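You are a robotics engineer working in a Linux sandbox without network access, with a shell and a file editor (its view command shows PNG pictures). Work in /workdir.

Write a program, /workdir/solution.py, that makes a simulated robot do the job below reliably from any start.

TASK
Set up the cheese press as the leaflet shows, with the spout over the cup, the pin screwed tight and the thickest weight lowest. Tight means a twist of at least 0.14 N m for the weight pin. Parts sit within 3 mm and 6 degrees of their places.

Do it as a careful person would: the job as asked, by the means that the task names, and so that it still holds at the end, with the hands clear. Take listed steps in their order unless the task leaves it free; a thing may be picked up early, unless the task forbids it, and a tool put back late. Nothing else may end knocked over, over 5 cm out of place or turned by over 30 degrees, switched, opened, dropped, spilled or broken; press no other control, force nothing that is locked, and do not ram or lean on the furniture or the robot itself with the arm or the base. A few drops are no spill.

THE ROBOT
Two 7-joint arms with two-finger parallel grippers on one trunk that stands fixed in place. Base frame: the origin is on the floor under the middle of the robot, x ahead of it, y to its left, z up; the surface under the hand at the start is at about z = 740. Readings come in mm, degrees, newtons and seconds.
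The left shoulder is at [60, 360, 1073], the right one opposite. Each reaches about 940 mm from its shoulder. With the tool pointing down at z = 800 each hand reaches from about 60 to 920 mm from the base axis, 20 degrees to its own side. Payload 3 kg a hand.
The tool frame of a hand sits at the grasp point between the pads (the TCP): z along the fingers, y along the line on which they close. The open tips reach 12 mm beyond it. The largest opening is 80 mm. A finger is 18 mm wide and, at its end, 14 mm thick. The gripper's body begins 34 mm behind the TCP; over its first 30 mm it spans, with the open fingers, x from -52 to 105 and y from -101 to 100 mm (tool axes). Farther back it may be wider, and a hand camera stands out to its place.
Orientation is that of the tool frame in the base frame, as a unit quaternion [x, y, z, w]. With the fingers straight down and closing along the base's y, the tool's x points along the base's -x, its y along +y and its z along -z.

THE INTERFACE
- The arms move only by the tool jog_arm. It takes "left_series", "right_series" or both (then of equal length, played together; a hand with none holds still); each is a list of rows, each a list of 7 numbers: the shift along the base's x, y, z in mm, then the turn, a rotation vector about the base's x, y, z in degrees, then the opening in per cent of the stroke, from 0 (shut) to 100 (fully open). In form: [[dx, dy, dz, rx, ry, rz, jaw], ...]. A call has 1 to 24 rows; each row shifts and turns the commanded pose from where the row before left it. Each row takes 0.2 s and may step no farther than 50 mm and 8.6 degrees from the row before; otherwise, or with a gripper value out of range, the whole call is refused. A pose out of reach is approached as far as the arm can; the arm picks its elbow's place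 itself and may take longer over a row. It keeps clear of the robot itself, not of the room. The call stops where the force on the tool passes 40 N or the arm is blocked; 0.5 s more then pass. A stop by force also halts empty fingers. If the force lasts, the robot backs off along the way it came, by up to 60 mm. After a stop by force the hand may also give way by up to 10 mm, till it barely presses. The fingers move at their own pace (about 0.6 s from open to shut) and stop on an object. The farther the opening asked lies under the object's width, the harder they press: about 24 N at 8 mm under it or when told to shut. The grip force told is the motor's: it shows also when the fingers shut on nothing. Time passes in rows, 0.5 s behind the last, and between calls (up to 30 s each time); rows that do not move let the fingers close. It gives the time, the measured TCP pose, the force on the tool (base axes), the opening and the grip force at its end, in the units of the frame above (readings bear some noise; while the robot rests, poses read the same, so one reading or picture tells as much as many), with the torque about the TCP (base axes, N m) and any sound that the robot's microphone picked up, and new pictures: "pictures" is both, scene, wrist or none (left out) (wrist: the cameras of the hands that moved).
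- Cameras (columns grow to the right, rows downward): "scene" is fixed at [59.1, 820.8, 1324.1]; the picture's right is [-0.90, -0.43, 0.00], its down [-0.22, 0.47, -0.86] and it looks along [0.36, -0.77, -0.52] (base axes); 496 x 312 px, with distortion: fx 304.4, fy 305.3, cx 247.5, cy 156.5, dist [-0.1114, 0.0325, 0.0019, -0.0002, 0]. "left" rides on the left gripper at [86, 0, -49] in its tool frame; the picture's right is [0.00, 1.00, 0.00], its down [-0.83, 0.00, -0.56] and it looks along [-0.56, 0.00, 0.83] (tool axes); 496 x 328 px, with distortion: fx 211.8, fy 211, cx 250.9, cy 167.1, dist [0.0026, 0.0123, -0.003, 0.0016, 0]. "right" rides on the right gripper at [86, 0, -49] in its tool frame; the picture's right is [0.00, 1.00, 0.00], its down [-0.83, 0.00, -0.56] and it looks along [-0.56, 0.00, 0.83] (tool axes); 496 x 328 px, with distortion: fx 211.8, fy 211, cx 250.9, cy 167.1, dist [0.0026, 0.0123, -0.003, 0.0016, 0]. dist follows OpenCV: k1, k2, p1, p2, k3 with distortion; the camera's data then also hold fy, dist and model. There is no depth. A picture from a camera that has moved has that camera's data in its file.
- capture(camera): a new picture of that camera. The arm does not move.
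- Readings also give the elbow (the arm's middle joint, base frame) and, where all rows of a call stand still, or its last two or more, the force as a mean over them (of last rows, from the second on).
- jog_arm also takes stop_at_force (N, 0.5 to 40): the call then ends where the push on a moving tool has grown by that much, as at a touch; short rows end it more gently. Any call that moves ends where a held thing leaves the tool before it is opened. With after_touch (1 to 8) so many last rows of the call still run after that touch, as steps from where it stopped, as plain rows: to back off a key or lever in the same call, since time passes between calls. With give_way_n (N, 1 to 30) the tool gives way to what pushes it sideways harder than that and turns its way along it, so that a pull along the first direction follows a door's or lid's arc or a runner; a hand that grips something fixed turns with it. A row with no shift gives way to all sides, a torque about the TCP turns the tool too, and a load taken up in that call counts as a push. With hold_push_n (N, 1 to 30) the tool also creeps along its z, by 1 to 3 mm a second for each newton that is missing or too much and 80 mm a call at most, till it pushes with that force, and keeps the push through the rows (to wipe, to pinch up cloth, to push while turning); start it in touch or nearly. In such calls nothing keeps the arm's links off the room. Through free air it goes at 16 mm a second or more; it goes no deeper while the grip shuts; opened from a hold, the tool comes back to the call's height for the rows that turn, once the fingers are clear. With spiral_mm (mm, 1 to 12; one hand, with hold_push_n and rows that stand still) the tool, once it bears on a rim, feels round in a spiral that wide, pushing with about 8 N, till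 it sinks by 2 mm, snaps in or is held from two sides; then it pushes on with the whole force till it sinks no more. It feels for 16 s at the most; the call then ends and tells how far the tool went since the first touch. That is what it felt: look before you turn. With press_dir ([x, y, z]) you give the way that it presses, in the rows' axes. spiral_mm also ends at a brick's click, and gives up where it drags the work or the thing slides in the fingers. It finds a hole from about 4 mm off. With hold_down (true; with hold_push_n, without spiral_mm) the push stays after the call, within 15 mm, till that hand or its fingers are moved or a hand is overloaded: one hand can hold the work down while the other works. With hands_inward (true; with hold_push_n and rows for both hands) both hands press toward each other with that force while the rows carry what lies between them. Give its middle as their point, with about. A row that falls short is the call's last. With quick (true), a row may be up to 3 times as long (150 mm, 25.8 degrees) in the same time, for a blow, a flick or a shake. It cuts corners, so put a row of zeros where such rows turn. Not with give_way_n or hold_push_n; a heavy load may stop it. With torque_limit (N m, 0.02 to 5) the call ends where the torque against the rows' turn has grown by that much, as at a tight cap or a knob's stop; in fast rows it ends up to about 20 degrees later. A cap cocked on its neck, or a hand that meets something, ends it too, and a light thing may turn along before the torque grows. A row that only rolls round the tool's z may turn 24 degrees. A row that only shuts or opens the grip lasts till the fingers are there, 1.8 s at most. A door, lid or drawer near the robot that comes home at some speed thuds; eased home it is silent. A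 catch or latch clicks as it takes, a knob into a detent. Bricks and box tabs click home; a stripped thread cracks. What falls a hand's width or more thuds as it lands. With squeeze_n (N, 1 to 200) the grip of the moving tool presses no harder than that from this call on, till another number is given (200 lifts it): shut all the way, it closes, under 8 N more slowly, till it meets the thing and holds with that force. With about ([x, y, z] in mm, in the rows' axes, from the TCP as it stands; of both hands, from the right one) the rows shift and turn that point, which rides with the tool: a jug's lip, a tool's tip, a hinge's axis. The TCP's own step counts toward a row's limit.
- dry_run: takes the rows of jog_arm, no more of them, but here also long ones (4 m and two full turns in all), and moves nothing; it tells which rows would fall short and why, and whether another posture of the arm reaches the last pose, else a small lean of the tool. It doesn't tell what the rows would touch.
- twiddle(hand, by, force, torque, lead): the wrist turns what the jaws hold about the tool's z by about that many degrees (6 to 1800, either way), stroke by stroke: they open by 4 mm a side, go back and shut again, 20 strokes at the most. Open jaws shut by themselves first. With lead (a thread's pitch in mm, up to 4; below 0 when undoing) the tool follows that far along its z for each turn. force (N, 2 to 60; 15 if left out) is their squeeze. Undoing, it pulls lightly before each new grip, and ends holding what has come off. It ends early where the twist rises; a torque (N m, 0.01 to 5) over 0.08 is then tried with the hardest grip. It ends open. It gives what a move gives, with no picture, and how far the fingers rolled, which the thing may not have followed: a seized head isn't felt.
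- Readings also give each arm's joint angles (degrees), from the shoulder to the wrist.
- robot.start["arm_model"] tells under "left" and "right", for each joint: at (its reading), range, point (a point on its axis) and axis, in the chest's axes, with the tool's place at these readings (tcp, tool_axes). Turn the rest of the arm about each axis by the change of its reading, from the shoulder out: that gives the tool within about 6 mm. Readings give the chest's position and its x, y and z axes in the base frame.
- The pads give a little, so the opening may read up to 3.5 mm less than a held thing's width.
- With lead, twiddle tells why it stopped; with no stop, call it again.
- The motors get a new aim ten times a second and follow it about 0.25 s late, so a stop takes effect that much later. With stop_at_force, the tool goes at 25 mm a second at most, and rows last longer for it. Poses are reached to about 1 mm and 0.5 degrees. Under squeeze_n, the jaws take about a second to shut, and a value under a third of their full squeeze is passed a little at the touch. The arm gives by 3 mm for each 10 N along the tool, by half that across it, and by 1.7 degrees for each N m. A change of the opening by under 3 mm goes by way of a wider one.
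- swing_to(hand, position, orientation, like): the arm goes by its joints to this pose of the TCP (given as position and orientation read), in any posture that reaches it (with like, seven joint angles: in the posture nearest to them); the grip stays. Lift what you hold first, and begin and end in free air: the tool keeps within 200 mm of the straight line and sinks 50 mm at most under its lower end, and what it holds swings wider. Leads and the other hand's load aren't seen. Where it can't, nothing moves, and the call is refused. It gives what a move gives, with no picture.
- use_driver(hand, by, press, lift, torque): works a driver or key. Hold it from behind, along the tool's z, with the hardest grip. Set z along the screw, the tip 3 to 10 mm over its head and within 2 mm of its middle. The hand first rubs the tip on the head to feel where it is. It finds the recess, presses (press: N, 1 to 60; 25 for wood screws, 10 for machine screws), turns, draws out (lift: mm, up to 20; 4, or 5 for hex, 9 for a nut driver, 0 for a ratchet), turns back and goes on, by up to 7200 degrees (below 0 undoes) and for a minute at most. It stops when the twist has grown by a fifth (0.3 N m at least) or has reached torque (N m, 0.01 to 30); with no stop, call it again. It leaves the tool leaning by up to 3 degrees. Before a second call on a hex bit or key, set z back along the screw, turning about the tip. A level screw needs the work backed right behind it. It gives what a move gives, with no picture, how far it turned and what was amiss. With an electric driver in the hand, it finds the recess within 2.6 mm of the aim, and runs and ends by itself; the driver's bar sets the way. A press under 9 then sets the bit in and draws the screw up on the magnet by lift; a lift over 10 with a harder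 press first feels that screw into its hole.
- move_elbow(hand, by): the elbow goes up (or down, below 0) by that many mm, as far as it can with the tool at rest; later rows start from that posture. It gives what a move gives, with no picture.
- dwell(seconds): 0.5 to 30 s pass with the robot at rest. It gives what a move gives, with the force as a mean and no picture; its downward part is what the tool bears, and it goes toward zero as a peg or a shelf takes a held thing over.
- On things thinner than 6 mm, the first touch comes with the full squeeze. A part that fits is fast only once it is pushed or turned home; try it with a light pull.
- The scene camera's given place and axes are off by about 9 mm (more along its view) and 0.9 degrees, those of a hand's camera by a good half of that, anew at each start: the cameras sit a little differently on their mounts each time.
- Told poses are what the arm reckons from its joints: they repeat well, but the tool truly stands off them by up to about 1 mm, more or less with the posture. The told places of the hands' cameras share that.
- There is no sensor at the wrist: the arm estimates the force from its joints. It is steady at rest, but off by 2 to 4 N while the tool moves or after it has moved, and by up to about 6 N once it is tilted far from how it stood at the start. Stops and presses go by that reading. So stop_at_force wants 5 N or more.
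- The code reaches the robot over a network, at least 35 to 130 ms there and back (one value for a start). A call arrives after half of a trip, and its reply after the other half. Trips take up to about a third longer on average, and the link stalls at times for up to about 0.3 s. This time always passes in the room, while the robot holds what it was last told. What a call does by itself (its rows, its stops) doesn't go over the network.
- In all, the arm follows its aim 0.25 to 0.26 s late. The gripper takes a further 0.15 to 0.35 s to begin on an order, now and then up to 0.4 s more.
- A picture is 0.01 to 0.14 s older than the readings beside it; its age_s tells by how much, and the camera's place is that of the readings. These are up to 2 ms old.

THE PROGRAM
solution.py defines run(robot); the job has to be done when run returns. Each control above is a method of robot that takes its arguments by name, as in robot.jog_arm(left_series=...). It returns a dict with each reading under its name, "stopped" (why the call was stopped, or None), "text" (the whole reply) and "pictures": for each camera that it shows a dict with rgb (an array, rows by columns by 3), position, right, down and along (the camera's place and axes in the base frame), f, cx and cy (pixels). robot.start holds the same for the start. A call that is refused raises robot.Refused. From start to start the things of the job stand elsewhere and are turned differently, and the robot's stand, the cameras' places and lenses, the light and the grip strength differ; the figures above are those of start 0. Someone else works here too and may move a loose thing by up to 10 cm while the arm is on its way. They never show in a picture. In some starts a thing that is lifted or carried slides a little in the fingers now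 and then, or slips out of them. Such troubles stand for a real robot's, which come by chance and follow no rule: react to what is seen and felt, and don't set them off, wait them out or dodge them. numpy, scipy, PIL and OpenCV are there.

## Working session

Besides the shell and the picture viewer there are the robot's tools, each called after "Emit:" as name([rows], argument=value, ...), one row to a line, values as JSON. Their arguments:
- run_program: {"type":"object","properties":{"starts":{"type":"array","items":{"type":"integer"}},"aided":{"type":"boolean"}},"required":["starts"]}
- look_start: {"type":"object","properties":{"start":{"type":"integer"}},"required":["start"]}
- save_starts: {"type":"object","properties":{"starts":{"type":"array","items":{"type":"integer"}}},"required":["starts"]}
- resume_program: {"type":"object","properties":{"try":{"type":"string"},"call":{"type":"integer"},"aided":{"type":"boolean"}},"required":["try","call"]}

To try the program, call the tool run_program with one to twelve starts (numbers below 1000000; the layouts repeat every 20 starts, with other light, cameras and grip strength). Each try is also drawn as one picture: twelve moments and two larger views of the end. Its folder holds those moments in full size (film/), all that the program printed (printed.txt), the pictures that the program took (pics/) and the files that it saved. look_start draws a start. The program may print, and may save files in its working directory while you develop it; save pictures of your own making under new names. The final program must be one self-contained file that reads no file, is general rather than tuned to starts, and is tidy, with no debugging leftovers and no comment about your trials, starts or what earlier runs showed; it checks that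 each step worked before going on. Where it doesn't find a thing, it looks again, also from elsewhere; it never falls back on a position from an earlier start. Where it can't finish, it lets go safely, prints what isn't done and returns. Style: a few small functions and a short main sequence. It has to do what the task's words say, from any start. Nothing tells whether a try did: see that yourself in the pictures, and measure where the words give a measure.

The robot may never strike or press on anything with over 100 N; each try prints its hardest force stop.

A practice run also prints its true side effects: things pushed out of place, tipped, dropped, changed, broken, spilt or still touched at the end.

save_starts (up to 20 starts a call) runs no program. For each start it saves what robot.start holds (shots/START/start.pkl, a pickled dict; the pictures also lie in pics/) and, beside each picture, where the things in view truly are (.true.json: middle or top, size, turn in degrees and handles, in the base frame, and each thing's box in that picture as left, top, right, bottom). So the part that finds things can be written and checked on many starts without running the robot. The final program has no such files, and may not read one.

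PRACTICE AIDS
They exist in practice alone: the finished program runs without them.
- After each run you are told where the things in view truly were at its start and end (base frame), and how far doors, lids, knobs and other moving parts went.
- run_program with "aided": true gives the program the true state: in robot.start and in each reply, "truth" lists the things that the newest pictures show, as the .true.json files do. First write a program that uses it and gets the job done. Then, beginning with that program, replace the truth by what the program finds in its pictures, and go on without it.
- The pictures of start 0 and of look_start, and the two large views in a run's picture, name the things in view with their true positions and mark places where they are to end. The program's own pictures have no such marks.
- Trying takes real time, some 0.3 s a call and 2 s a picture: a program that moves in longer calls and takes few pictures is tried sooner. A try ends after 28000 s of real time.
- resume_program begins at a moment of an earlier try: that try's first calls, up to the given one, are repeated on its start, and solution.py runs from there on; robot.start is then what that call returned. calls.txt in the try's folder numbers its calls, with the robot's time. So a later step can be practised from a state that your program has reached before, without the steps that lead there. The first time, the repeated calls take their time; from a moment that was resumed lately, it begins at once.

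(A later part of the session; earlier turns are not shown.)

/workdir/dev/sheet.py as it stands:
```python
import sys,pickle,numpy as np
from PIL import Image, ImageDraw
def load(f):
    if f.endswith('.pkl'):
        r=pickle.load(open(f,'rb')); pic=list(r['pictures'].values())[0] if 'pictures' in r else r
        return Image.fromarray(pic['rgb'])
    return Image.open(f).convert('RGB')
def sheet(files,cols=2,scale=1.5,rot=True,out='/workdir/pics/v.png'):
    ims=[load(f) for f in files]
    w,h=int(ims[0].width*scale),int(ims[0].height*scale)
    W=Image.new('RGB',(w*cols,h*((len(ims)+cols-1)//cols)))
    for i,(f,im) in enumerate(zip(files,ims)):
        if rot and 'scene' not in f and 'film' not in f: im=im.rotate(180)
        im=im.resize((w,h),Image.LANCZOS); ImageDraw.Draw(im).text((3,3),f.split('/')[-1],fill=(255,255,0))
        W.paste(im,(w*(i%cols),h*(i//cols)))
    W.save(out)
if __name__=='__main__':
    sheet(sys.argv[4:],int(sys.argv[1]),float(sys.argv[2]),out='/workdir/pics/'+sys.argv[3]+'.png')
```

View /workdir/start0/pics/000_scene.png

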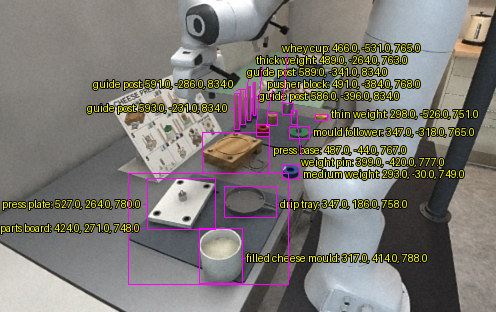

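```bash
cd /workdir && ls runs runs/004_start17 runs/006_start13 runs/011_start18 | head -150; cat survey2.py; python3 survey2.py | cut -c1-420
```

```text
runs:
002_start1
003_start17
004_start17
005_start4
006_start13
007_start18
008_start18
009_start18
010_start18
011_start18

runs/004_start17:
base0.pkl
base1.pkl
base2.pkl
base3.pkl
calls.txt
cup0.pkl
film
film.png
fol0.pkl
leaf0.pkl
leaf1.pkl
leaf2.pkl
leaf3.pkl
leaf4.pkl
mould0.pkl
mould1.pkl
pics
pin0.pkl
plate0.pkl
plate1.pkl
post0.pkl
post1.pkl
printed.txt
solution.py
tray0.pkl
tray1.pkl
w0.pkl

runs/006_start13:
Lb0.pkl
Lb1.pkl
Lb2.pkl
Lb3.pkl
Lb4.pkl
Lb5.pkl
Lb6.pkl
Lb7.pkl
Lb8.pkl
Lmould0.pkl
Lmould1.pkl
Lmould2.pkl
Lmould3.pkl
Lplate0.pkl
Lplate1.pkl
Lplate2.pkl
Lplate3.pkl
Ltray0.pkl
Ltray1.pkl
Ltray2.pkl
Ltray3.pkl
Rb0.pkl
Rb1.pkl
Rb10.pkl
Rb11.pkl
Rb2.pkl
Rb3.pkl
Rb4.pkl
Rb5.pkl
Rb6.pkl
Rb7.pkl
Rb8.pkl
Rb9.pkl
Rcup0.pkl
Rcup1.pkl
Rfol0.pkl
Rfol1.pkl
Rpin0.pkl
Rpin1.pkl
Rpost0.pkl
Rpost1.pkl
Rpush0.pkl
Rpush1.pkl
Rt0.pkl
Rt1.pkl
Rthick0.pkl
Rthick1.pkl
Rthin0.pkl
Rthin1.pkl
calls.txt
film
film.png
pics
printed.txt
solution.py

runs/011_start18:
calls.txt
film
film.png
pics
printed.txt
solution.py
thick_done.pkl
thick_held.pkl
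thick_hover.pkl
thick_low.pkl
thick_over.pkl
tw0.pkl
tw1.pkl
import json,glob,pickle,numpy as np
T={}
for s in range(20):
    th={}
    for c in ['scene','left','right']:
        for t in json.load(open(f'shots/{s}/pics/000_{c}.true.json'))['things']:
            th[(t['name'],tuple(t['centre']))]=t
    for k,t in sorted(th.items()): T.setdefault(t['name'],{}).setdefault(s,[]).append(t)
for n in T:
    print(n, {tuple(t['size']) for s in T[n] for t in T[n][s]})
    out=[]
    for s in range(20):
        if s not in T[n]: out.append(f'{s}:-'); continue
        ts=T[n][s] if n!='guide post' else [T[n][s][0]]
        for t in ts:
            c=t['centre']
            out.append(f"{s}:({c[0]:.0f},{c[1]:.0f},{c[2]:.0f})"+(f" y{t['yaw']:.0f}" if n in('press base','press plate','drip tray','parts board','guide post') else '')+(f" T{t['tilt']}" if t['tilt'] else ''))
    print('   ',' | '.join(out))
drip tray {(120.0, 156.0, 20.0)}
    0:(347,186,758) y-90 | 1:(467,154,758) y86 | 2:(435,293,758) y8 | 3:(520,180,758) y132 | 4:(559,327,758) y66 | 5:(500,100,758) y-88 | 6:(419,91,758) y-7 | 7:(430,231,758) y-93 | 8:(538,273,758) y57 | 9:(379,124,758) y-20 | 10:(413,186,758) y14 | 11:(407,138,758) y-94 | 12:(494,143,758) y88 | 13:(450,127,758) y49 | 14:(407,131,758) y-13 | 15:(339,98,758) y-88 | 16:(563,167,758) y-86 | 17:(329,178,758) y-102 | 18:(
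filled cheese mould {(94.0, 94.0, 80.0)}
    0:(317,414,788) | 1:(524,410,788) | 2:(413,531,788) | 3:(494,385,788) | 4:(561,503,788) | 5:(569,310,788) | 6:(493,310,788) | 7:(452,492,787) T9 | 8:(588,485,788) | 9:(416,364,788) | 10:(347,389,788) | 11:(406,383,788) | 12:(488,428,786) T8 | 13:(529,324,788) | 14:(333,306,788) | 15:(314,303,788) | 16:(578,352,788) | 17:(305,371,788) | 18:(402,330,788) | 19:(474,398,788)
guide post {(14.0, 14.0, 172.0)}
    0:(586,-396,834) y-92 | 1:(664,-361,834) y-91 | 2:(664,-258,834) y-90 | 3:(767,-367,834) y-90 | 4:(767,-267,834) y-90 | 5:(706,-460,834) y-90 | 6:(617,-467,834) y-90 | 7:(607,-307,834) y-90 | 8:(767,-317,834) y-90 | 9:(617,-417,834) y-90 | 10:(617,-367,834) y-90 | 11:(617,-417,834) y-90 | 12:(717,-367,834) y-90 | 13:(667,-417,834) y-90 | 14:(617,-417,834) y-90 | 15:(567,-467,834) y-90 | 16:(767,-367,834) y-90 | 1
medium weight {(58.0, 58.0, 18.0)}
    0:(293,-30,749) | 1:(402,-126,754) T10 | 2:(481,-363,757) | 3:(483,-158,756) T15 | 4:(555,-225,757) | 5:(467,-165,749) | 6:(435,-401,757) | 7:(359,40,749) | 8:(497,51,749) | 9:(543,-236,757) | 10:(369,-236,757) | 11:(540,-409,757) | 12:(432,-126,749) | 13:(592,-445,757) | 14:(422,-267,757) | 15:(286,-415,757) | 16:(509,-212,757) | 17:(415,-285,757) | 18:(532,-446,757) | 19:(577,-266,757)
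mould follower {(84.0, 84.0, 34.0)}
    0:(347,-318,765) | 1:(557,-208,765) | 2:(528,-162,765) | 3:(678,-239,765) | 4:(657,-117,765) | 5:(607,-363,765) | 6:(686,-648,757) | 7:(498,-156,765) | 8:(883,-322,757) | 9:(688,-430,762) T7 | 10:(694,-373,761) T7 | 11:(361,-96,757) | 12:(630,-315,765) | 13:(557,-267,765) | 14:(330,-474,765) | 15:(489,-320,765) | 16:(892,-349,757) | 17:(679,-414,757) | 18:(404,-196,765) | 19:(607,-167,765)
parts board {(330.0, 340.0, 28.0), (330.0, 340.0, 17.0)}
    0:(424,271,748) y-90 | 1:(559,254,748) y-92 | 2:(540,-213,754) y-90 | 3:(642,255,748) y-94 | 4:(642,-222,754) y-90 | 5:(581,-415,754) y-90 | 6:(492,-422,754) y-90 | 7:(483,-261,754) y-90 | 8:(642,-272,754) y-90 | 9:(485,202,748) y-92 | 10:(492,258,748) y-90 | 11:(492,-372,754) y-90 | 12:(592,-322,754) y-90 | 13:(542,208,748) y-90 | 14:(493,227,748) y-84 | 15:(442,-422,754) y-90 | 16:(634,257,748) y-86 | 17:- | 18
press base {(190.0, 205.0, 54.0)}
    0:(487,-44,767) y-100 | 1:(573,-31,767) y-88 | 2:(587,77,767) y-87 | 3:(668,-32,767) y-90 | 4:(644,55,767) y-90 | 5:(631,-122,767) y-87 | 6:(470,-128,767) y-1 | 7:(549,26,767) y-88 | 8:(670,32,767) y-87 | 9:(518,-82,767) y-90 | 10:(432,-31,767) y-177 | 11:(537,-88,767) y-87 | 12:(618,-32,767) y-90 | 13:(568,-82,767) y-90 | 14:(518,-77,767) y-94 | 15:(481,-117,767) y-94 | 16:(668,-32,767) y-90 | 17:(463,-82,767) y
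press plate {(190.0, 128.0, 46.0)}
    0:(527,264,780) y-80 | 1:(647,206,780) y-92 | 2:(647,430,777) y147 T3 | 3:(729,203,780) y-94 | 4:(755,285,780) y83 | 5:(666,145,780) y-88 | 6:(598,144,780) y-84 | 7:(600,264,780) y-93 | 8:(724,278,780) y-96 | 9:(573,155,780) y-92 | 10:(602,301,778) y81 T4 | 11:(607,270,777) y-89 T3 | 12:(665,200,780) y-91 | 13:(673,154,780) y-91 | 14:(587,192,780) y-84 | 15:(593,198,780) y-8 T6 | 16:(789,280,779) y-179 T10 | 17:(
pusher block {(46.0, 46.0, 40.0)}
    0:(491,-384,768) | 1:(532,-452,768) | 2:(393,-342,768) | 3:(594,-502,765) T14 | 4:(724,-323,768) | 5:(842,-410,760) | 6:(470,-284,768) | 7:(470,-293,768) | 8:(607,-144,768) | 9:(367,-261,768) | 10:(481,-557,760) | 11:(347,-347,768) | 12:(694,-567,760) | 13:(497,-568,760) | 14:(355,-35,760) | 15:(379,-408,768) | 16:(659,-281,768) | 17:(514,-302,768) | 18:(481,-549,760) | 19:(569,-487,760)
thick weight {(58.0, 58.0, 30.0)}
    0:(489,-264,763) | 1:(467,-299,763) | 2:(644,-456,755) | 3:(657,-344,763) | 4:(567,-358,763) | 5:(496,-404,763) | 6:(345,-499,763) | 7:(362,-117,763) | 8:(459,-441,760) T11 | 9:(368,-401,763) | 10:(324,-443,763) | 11:(341,-247,763) | 12:(449,-464,763) | 13:(411,-462,763) | 14:(445,-558,760) T10 | 15:(496,-485,763) | 16:(524,-539,755) | 17:(360,-504,763) | 18:(405,-401,763) | 19:(696,-483,755)
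thin weight {(58.0, 58.0, 12.0)}
    0:(298,-526,751) T9 | 1:(373,-314,754) | 2:(601,-304,754) | 3:(470,-384,754) T16 | 4:(474,-309,754) | 5:(553,-650,746) | 6:(425,-648,746) | 7:(442,-371,754) | 8:(738,-478,746) | 9:(485,-574,746) | 10:(430,-360,754) | 11:(391,-624,746) | 12:(825,-327,746) | 13:(437,-372,754) | 14:(439,-454,754) | 15:(279,-218,746) | 16:(584,-307,754) | 17:(466,-466,754) | 18:(424,-64,746) | 19:(426,-292,754)
weight pin {(24.0, 24.0, 58.0)}
    0:(399,-420,777) | 1:(701,-521,752) T90 | 2:(617,-218,777) | 3:(910,-439,769) | 4:(693,-435,769) | 5:(821,-545,769) | 6:(706,-425,769) | 7:(476,-477,769) | 8:(626,-482,752) T90 | 9:(576,-446,777) | 10:(706,-489,769) | 11:(710,-332,769) | 12:(751,-116,769) | 13:(499,-350,777) | 14:(534,-617,769) | 15:(334,-623,769) | 16:(723,-162,777) | 17:(260,-510,769) | 18:(553,-375,777) | 19:(638,-383,777)
whey cup {(54.0, 54.0, 42.0)}
    0:(466,-531,765) T12 | 1:(441,-442,769) | 2:(799,-237,761) | 3:(458,-291,766) T14 | 4:(809,-440,761) | 5:(613,-508,769) | 6:(564,-387,769) | 7:(560,-454,761) | 8:(828,-496,761) | 9:(626,-609,761) | 10:(596,-452,769) | 11:(790,-367,761) | 12:(840,-429,761) | 13:(585,-557,765) T12 | 14:(339,-257,769) | 15:(495,-596,767) T18 | 16:(694,-556,761) | 17:(423,-607,761) | 18:(767,-472,761) | 19:(541,-415,769)
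leaflet {(420.0, 193.0, 265.0)}
    0:- | 1:- | 2:- | 3:- | 4:- | 5:- | 6:- | 7:- | 8:- | 9:- | 10:- | 11:- | 12:- | 13:- | 14:- | 15:- | 16:- | 17:(761,-61,873) | 18:- | 19:-
```

```bash
cd /workdir && python3 dev/sheet.py 3 1.2 v runs/006_start13/{Rb0,Rb5,Rcup0,Rfol0,Rpin0,Rpost0,Rpush0,Rthick0,Rthin0,Lmould0,Lplate0,Ltray0}.pkl && python3 dev/sheet.py 3 1.2 w shots/{0,1,2,3,8,15}/pics/000_right.png shots/{0,6,10}/pics/000_left.png runs/004_start17/leaf{0,1,2}.pkl
```

```text
(no output)
```

View /workdir/pics/v.png

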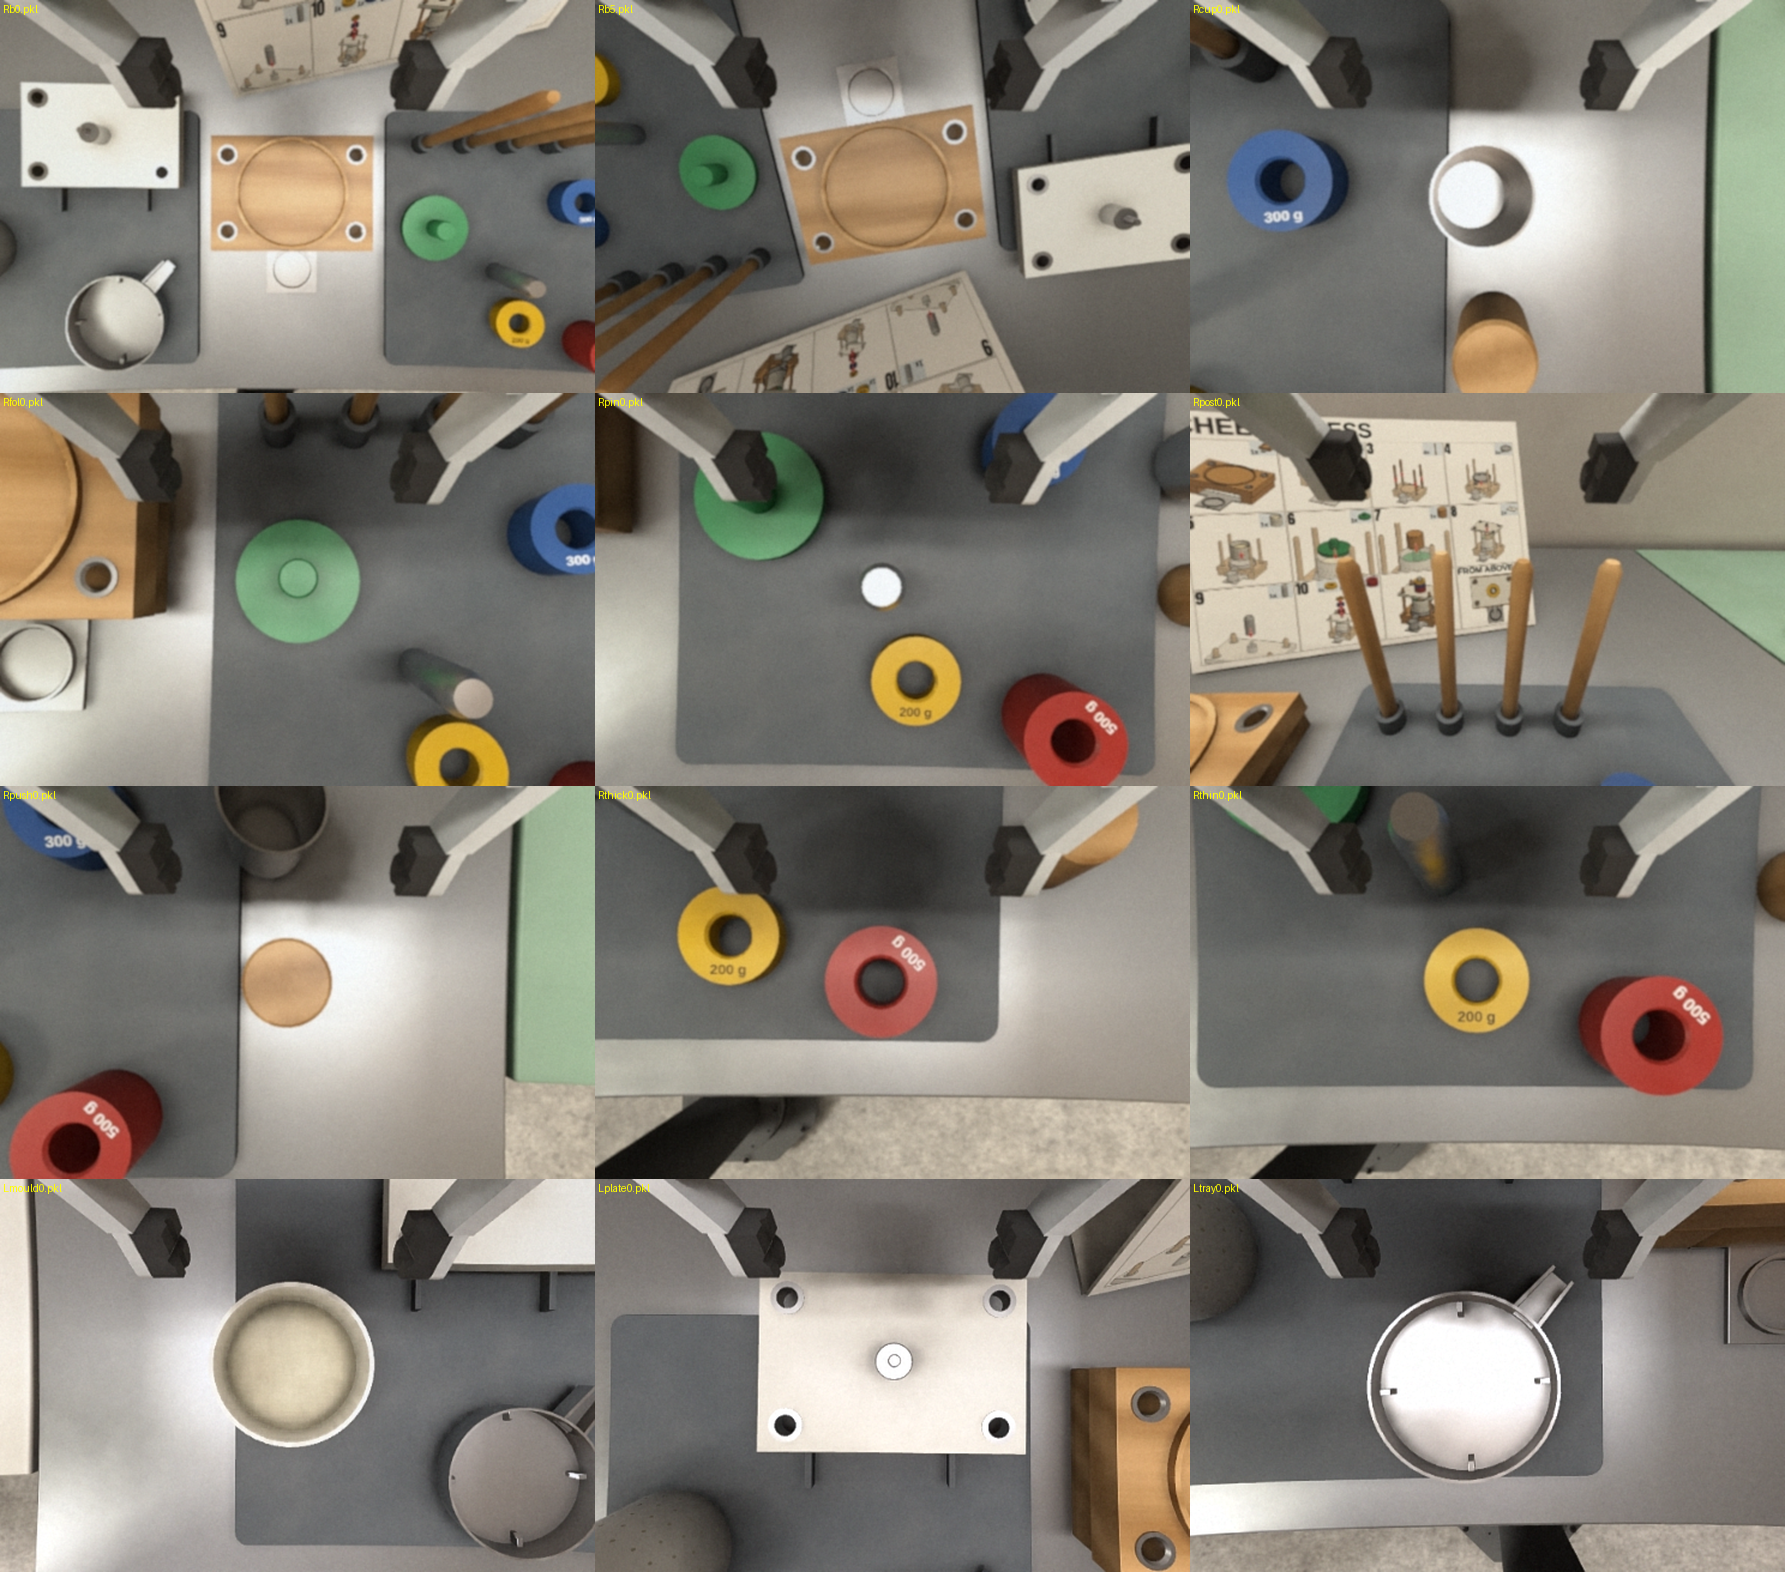

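View /workdir/pics/w.png

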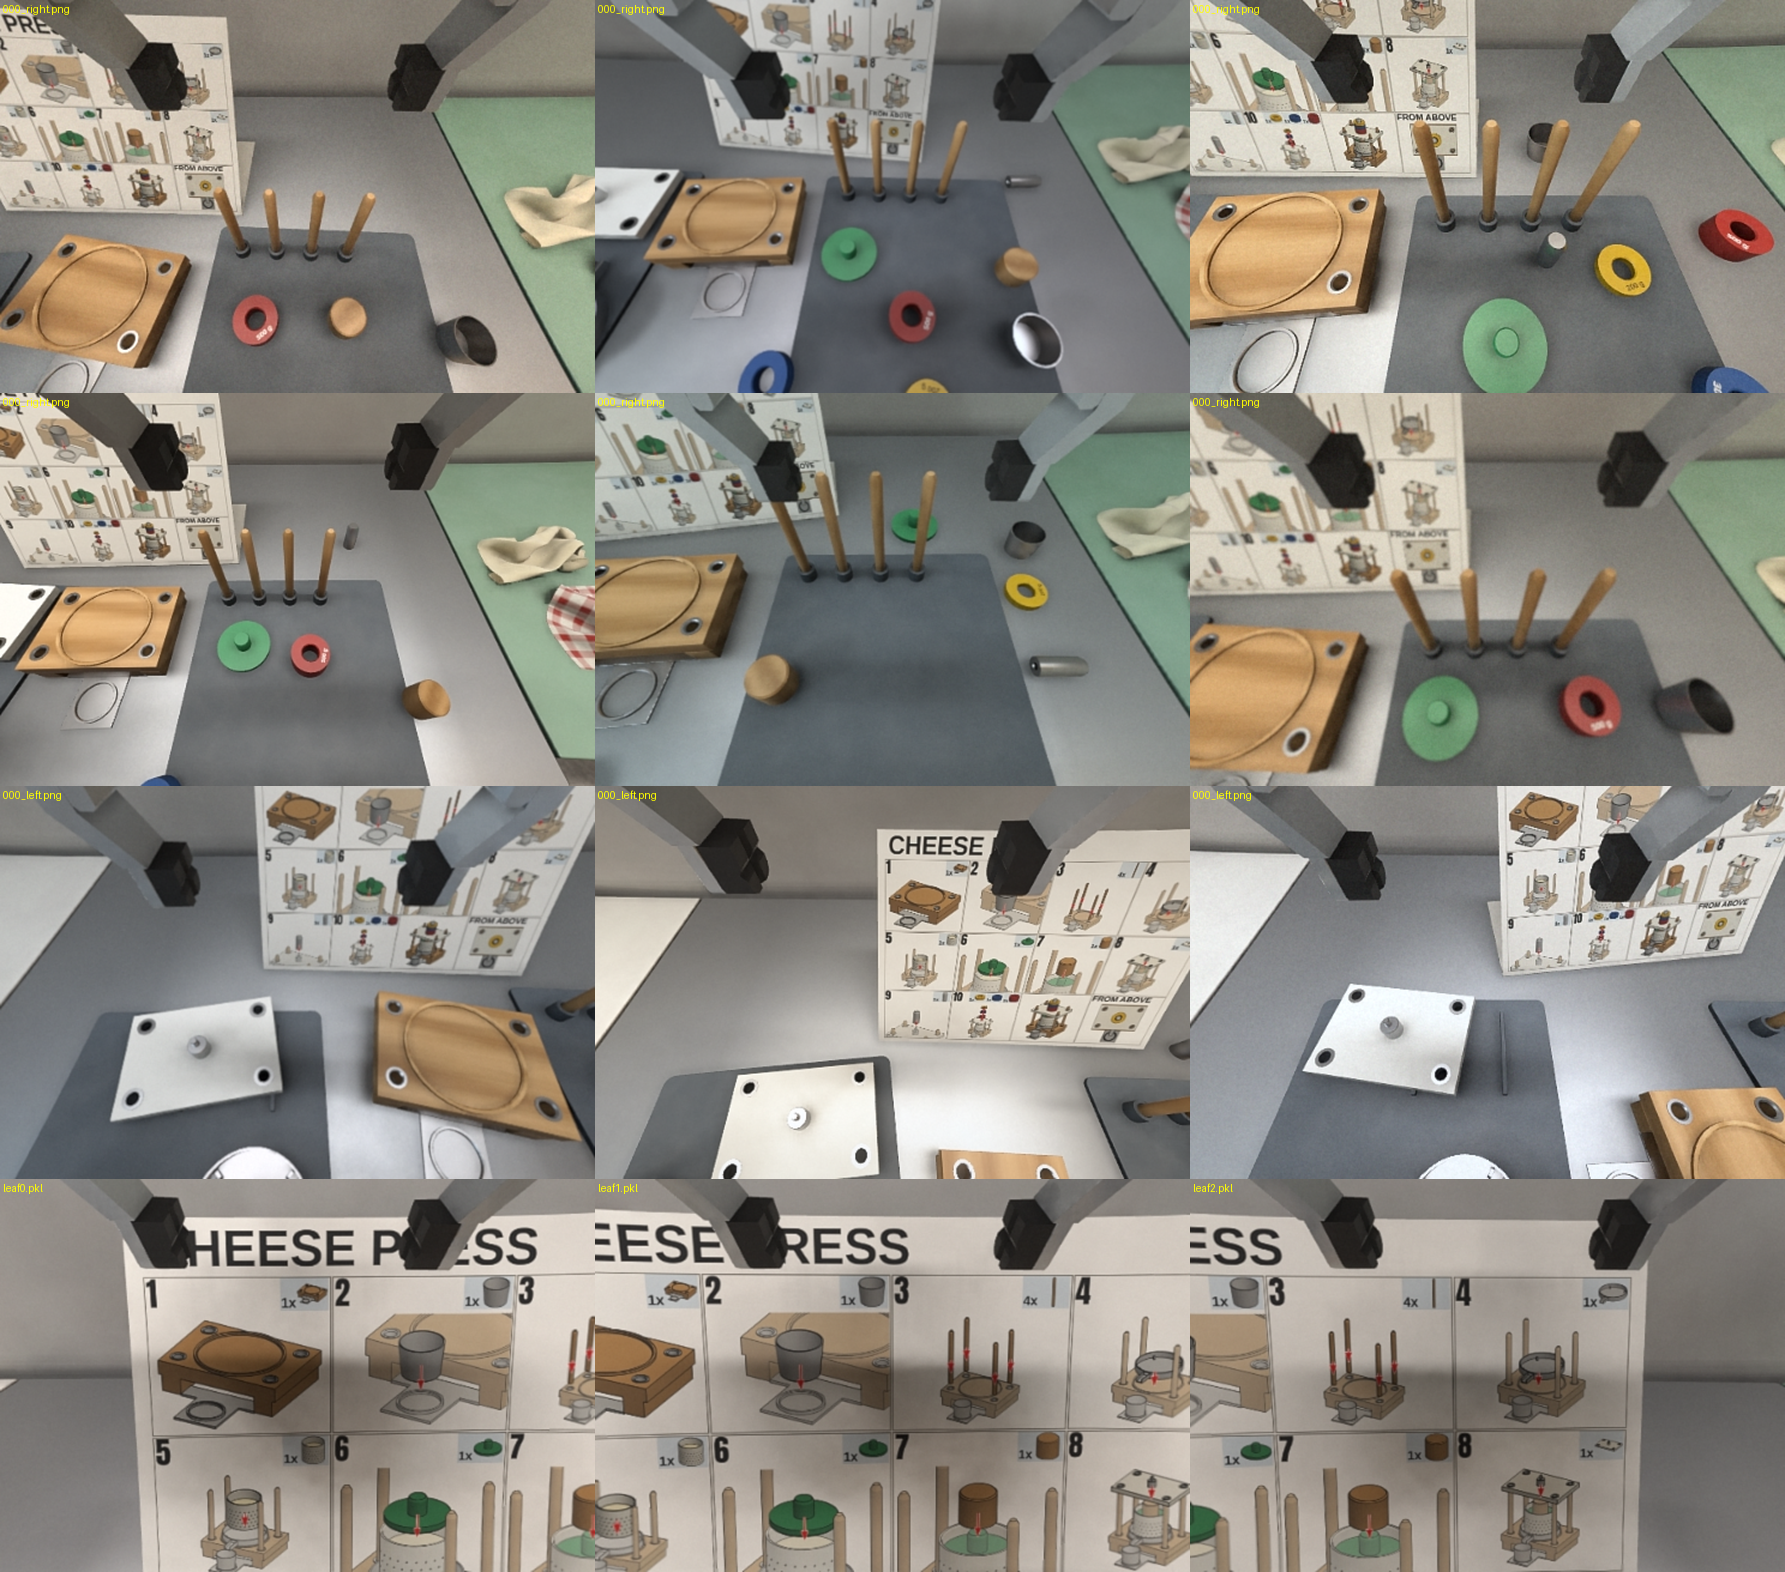

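```bash
cd /workdir && ls runs/00[789]_start18 runs/010_start18 | tr '\n' ' '; python3 dev/sheet.py 4 0.9 v $(ls runs/007_start18/*_{hover,over}.pkl runs/008_start18/*_{hover,over}.pkl 2>/dev/null | head -24)
```

```text
runs/007_start18: calls.txt cup_done.pkl cup_held.pkl cup_hover.pkl cup_over.pkl film film.png pics post_held0.pkl post_held1.pkl post_held2.pkl post_held3.pkl post_hover0.pkl post_hover1.pkl post_hover2.pkl post_hover3.pkl post_over0.pkl post_over1.pkl post_over2.pkl post_over3.pkl posts_done.pkl printed.txt solution.py  runs/008_start18: calls.txt film film.png mould_held.pkl mould_hover.pkl mould_low.pkl mould_over.pkl pics printed.txt solution.py tray_held.pkl tray_hover.pkl tray_low.pkl tray_over.pkl tray_scene.pkl  runs/009_start18: calls.txt film film.png fol_done.pkl fol_held.pkl fol_hover.pkl fol_low.pkl fol_over.pkl mould_held.pkl mould_hover.pkl mould_low.pkl mould_over.pkl pics plate_done.pkl plate_held.pkl plate_hover.pkl plate_low.pkl plate_over.pkl printed.txt push_done.pkl push_held.pkl push_hover.pkl push_low.pkl push_over.pkl solution.py tray_held.pkl tray_hover.pkl tray_low.pkl tray_over.pkl tray_scene.pkl  runs/010_start18: calls.txt film film.png pics pin_held.pkl pin_hover.pkl pin_low.pkl pin_over.pkl printed.txt solution.py tw0.pkl tw1.pkl tw2.pkl tw3.pkl 
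```

View /workdir/pics/v.png

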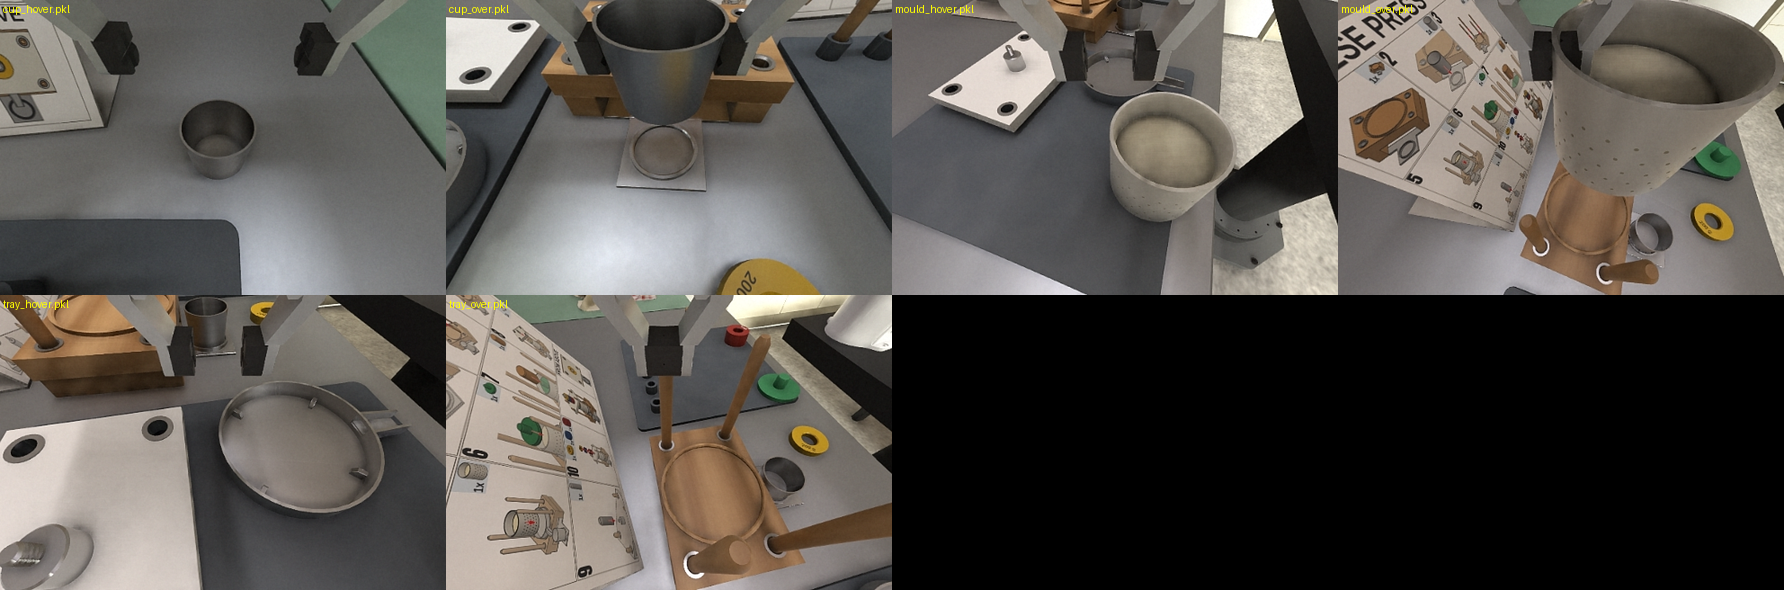

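```bash
cd /workdir && python3 dev/sheet.py 4 0.9 v runs/007_start18/post_{hover,held,over}0.pkl runs/007_start18/post_over2.pkl runs/009_start18/{tray_held,tray_over,tray_low,mould_low,fol_hover,fol_over,fol_low,fol_done,push_hover,push_over,push_low,plate_hover,plate_over,plate_low}.pkl runs/010_start18/pin_{hover,over,low}.pkl runs/011_start18/thick_{hover,over,low}.pkl; cat runs/009_start18/solution.py | tail -70
```

```text
from scipy.spatial.transform import Rotation as Rot
np.set_printoptions(precision=1,suppress=True,linewidth=200)
DOWN = np.diag([-1., 1., -1.]); Z=np.array([0,0,1.])
def rv(x=0,y=0,z=0): return Rot.from_rotvec(np.radians([x,y,z])).as_matrix()
def ori(yaw,pitch=0): return rv(z=yaw)@rv(y=-pitch)@DOWN
class Arm:
    def __init__(s, robot, side):
        s.r=robot; s.side=side; s.last=robot.start; s.sync(); s.jaw=100
    def sync(s):
        s.p=np.array(s.last[s.side+'_position'],float); s.R=Rot.from_quat(s.last[s.side+'_orientation']).as_matrix()
    def rows(s,rows,**kw):
        for i in range(0,len(rows),24):
            s.last=s.r.jog_arm(**{s.side+'_series':rows[i:i+24]},**kw)
            if s.last['stopped']: break
        s.sync(); return s.last
    def go(s,p=None,R=None,gap=None,step=40,**kw):
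        p=s.p if p is None else np.array(p,float); R=s.R if R is None else R
        if gap is not None: s.jaw=gap/.8
        d=p-s.p; w=np.degrees(Rot.from_matrix(R@s.R.T).as_rotvec())
        n=max(1,int(np.ceil(max(np.linalg.norm(d)/step,np.linalg.norm(w)/8))))
        r=s.rows([[*map(float,d/n),*map(float,w/n),s.jaw]]*n,**kw)
        if r['stopped']: s.say('  stop')
        return r
    def to(s,p,R=None,**kw):
        s.go(p,R,**kw); s.go(p,R)
    def grip(s,gap,**kw):
        s.jaw=gap/.8; return s.rows([[0,0,0,0,0,0,s.jaw]],**kw)
    def say(s,t):
        r=s.last; g=lambda k: r[s.side+'_'+k]
        extra=[l for l in r['text'].split('\n') if not l.startswith(('left','right','chest','time'))]
        print(t,'t',r['time'],s.p,'F',g('force'),'T',g('torque'),'gap',g('finger_gap'),g('grasp_force'),extra)
    def shot(s,name,cam=None):
        r=s.r.capture(camera=cam or s.side); r['pose']=(s.p,s.R); pickle.dump(r,open(name+'.pkl','wb')); return r
def truth(robot,name,r=None):
    return [t for t in (r or robot.start)['truth'] if t['name']==name]
def tell(robot,name):
    r=robot.capture(camera='scene'); print('   truth',[(t['centre'],t['yaw'],t['tilt'],t['foot_top_z']) for t in truth(robot,name,r)])
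def run(robot):
    r=robot.dwell(seconds=.5); robot.start.update(r)
    L=Arm(robot,'left'); A=Arm(robot,'right')
    by=-2.1; Rb=rv(z=by); c=np.array([634.4,-10,740])
    A.go([400,-400,1080])
    # tray
    tc=np.array([488,182.3,748]); ph=-11
    g=tc+rv(z=1+ph)@[59,0,17]; R=ori(1+ph-90)
    L.go(g+[0,0,250],R,gap=11); L.to(g+[0,0,70]); L.shot('tray_hover'); L.to(g+[0,0,22]); L.go(g,step=5,stop_at_force=6); L.grip(0); L.say('tray grip')
    L.go(g+[0,0,20],step=5); L.go(g+[0,0,210],step=25); L.say('lift'); L.shot('tray_held'); tell(robot,'drip tray')
    t=c+rv(z=by+ph)@[59,0,50+17]; R=ori(by+ph-90)
    L.to(t+[0,0,170],R,step=25); L.shot('tray_over'); tell(robot,'drip tray'); L.go(t+[0,0,12],step=10,stop_at_force=8); L.shot('tray_low'); L.shot('tray_scene','scene'); L.say('low')
    L.go(t-[0,0,5],step=2,stop_at_force=6); L.grip(16); L.say('tray down'); L.go(L.p+[0,0,200],step=20); tell(robot,'drip tray'); tell(robot,'guide post')
    # mould
    mc=np.array([402,330,748.]); ph=20
    g=mc+rv(z=ph)@[45.7,0,73]; R=ori(ph-90)
    L.go(g+[0,0,200],R,gap=24); L.to(g+[0,0,70]); L.shot('mould_hover'); L.to(g,step=15); L.grip(0); L.say('mould grip')
    L.go(g+[0,0,20],step=5); L.go(g+[0,0,220],step=25); L.say('lift'); L.shot('mould_held'); tell(robot,'filled cheese mould')
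    t=c+rv(z=by+ph)@[45.7,0,53+73]; R=ori(by+ph-90)
    L.to(t+[0,0,175],R,step=25); L.shot('mould_over'); tell(robot,'filled cheese mould'); L.go(t+[0,0,25],step=10,stop_at_force=8); L.shot('mould_low'); L.say('low')
    L.go(t-[0,0,8],step=2,stop_at_force=6); L.grip(16); L.say('mould down'); L.go(L.p+[0,0,160],step=20); tell(robot,'filled cheese mould'); tell(robot,'drip tray')
    L.go([450,400,1080])

    def pick(A,name,g,yaw,gap,up=200):
        g=np.array(g,float); A.go([*A.p[:2],1030]); A.go([*g[:2],1030],ori(yaw),gap=gap); A.to(g+[0,0,70]); A.shot(name+'_hover'); A.to(g+[0,0,30]); A.go(g,step=5,stop_at_force=6); A.grip(0); A.say(name+' grip')
        A.go([*g[:2],1030]); A.say('lift'); A.shot(name+'_held')
    def put(A,name,t,yaw,gap,hi,over=8):
        A.to([*t[:2],1030],ori(yaw)); A.shot(name+'_over'); A.to(t+[0,0,hi]); A.shot(name+'_low'); A.go(t-[0,0,over],step=3,stop_at_force=6); A.grip(gap); A.say(name+' down'); A.go([*A.p[:2],1030]); A.shot(name+'_done')
    pick(A,'fol',[404,-196,748+25],0,40); put(A,'fol',c+[0,0,53+54+25],by,34,45); tell(robot,'mould follower')
    pick(A,'push',[481,-549,740+30],0,66); put(A,'push',c+[0,0,53+54+8+30],by,58,45); tell(robot,'pusher block')
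    A.go([400,-400,1080])
    pick(L,'plate',[636,237,757+27],0,44); put(L,'plate',c+[0,0,53+54+8+40+27],by-1,40,60); tell(robot,'press plate'); tell(robot,'guide post')
    L.go([450,400,1080])
```

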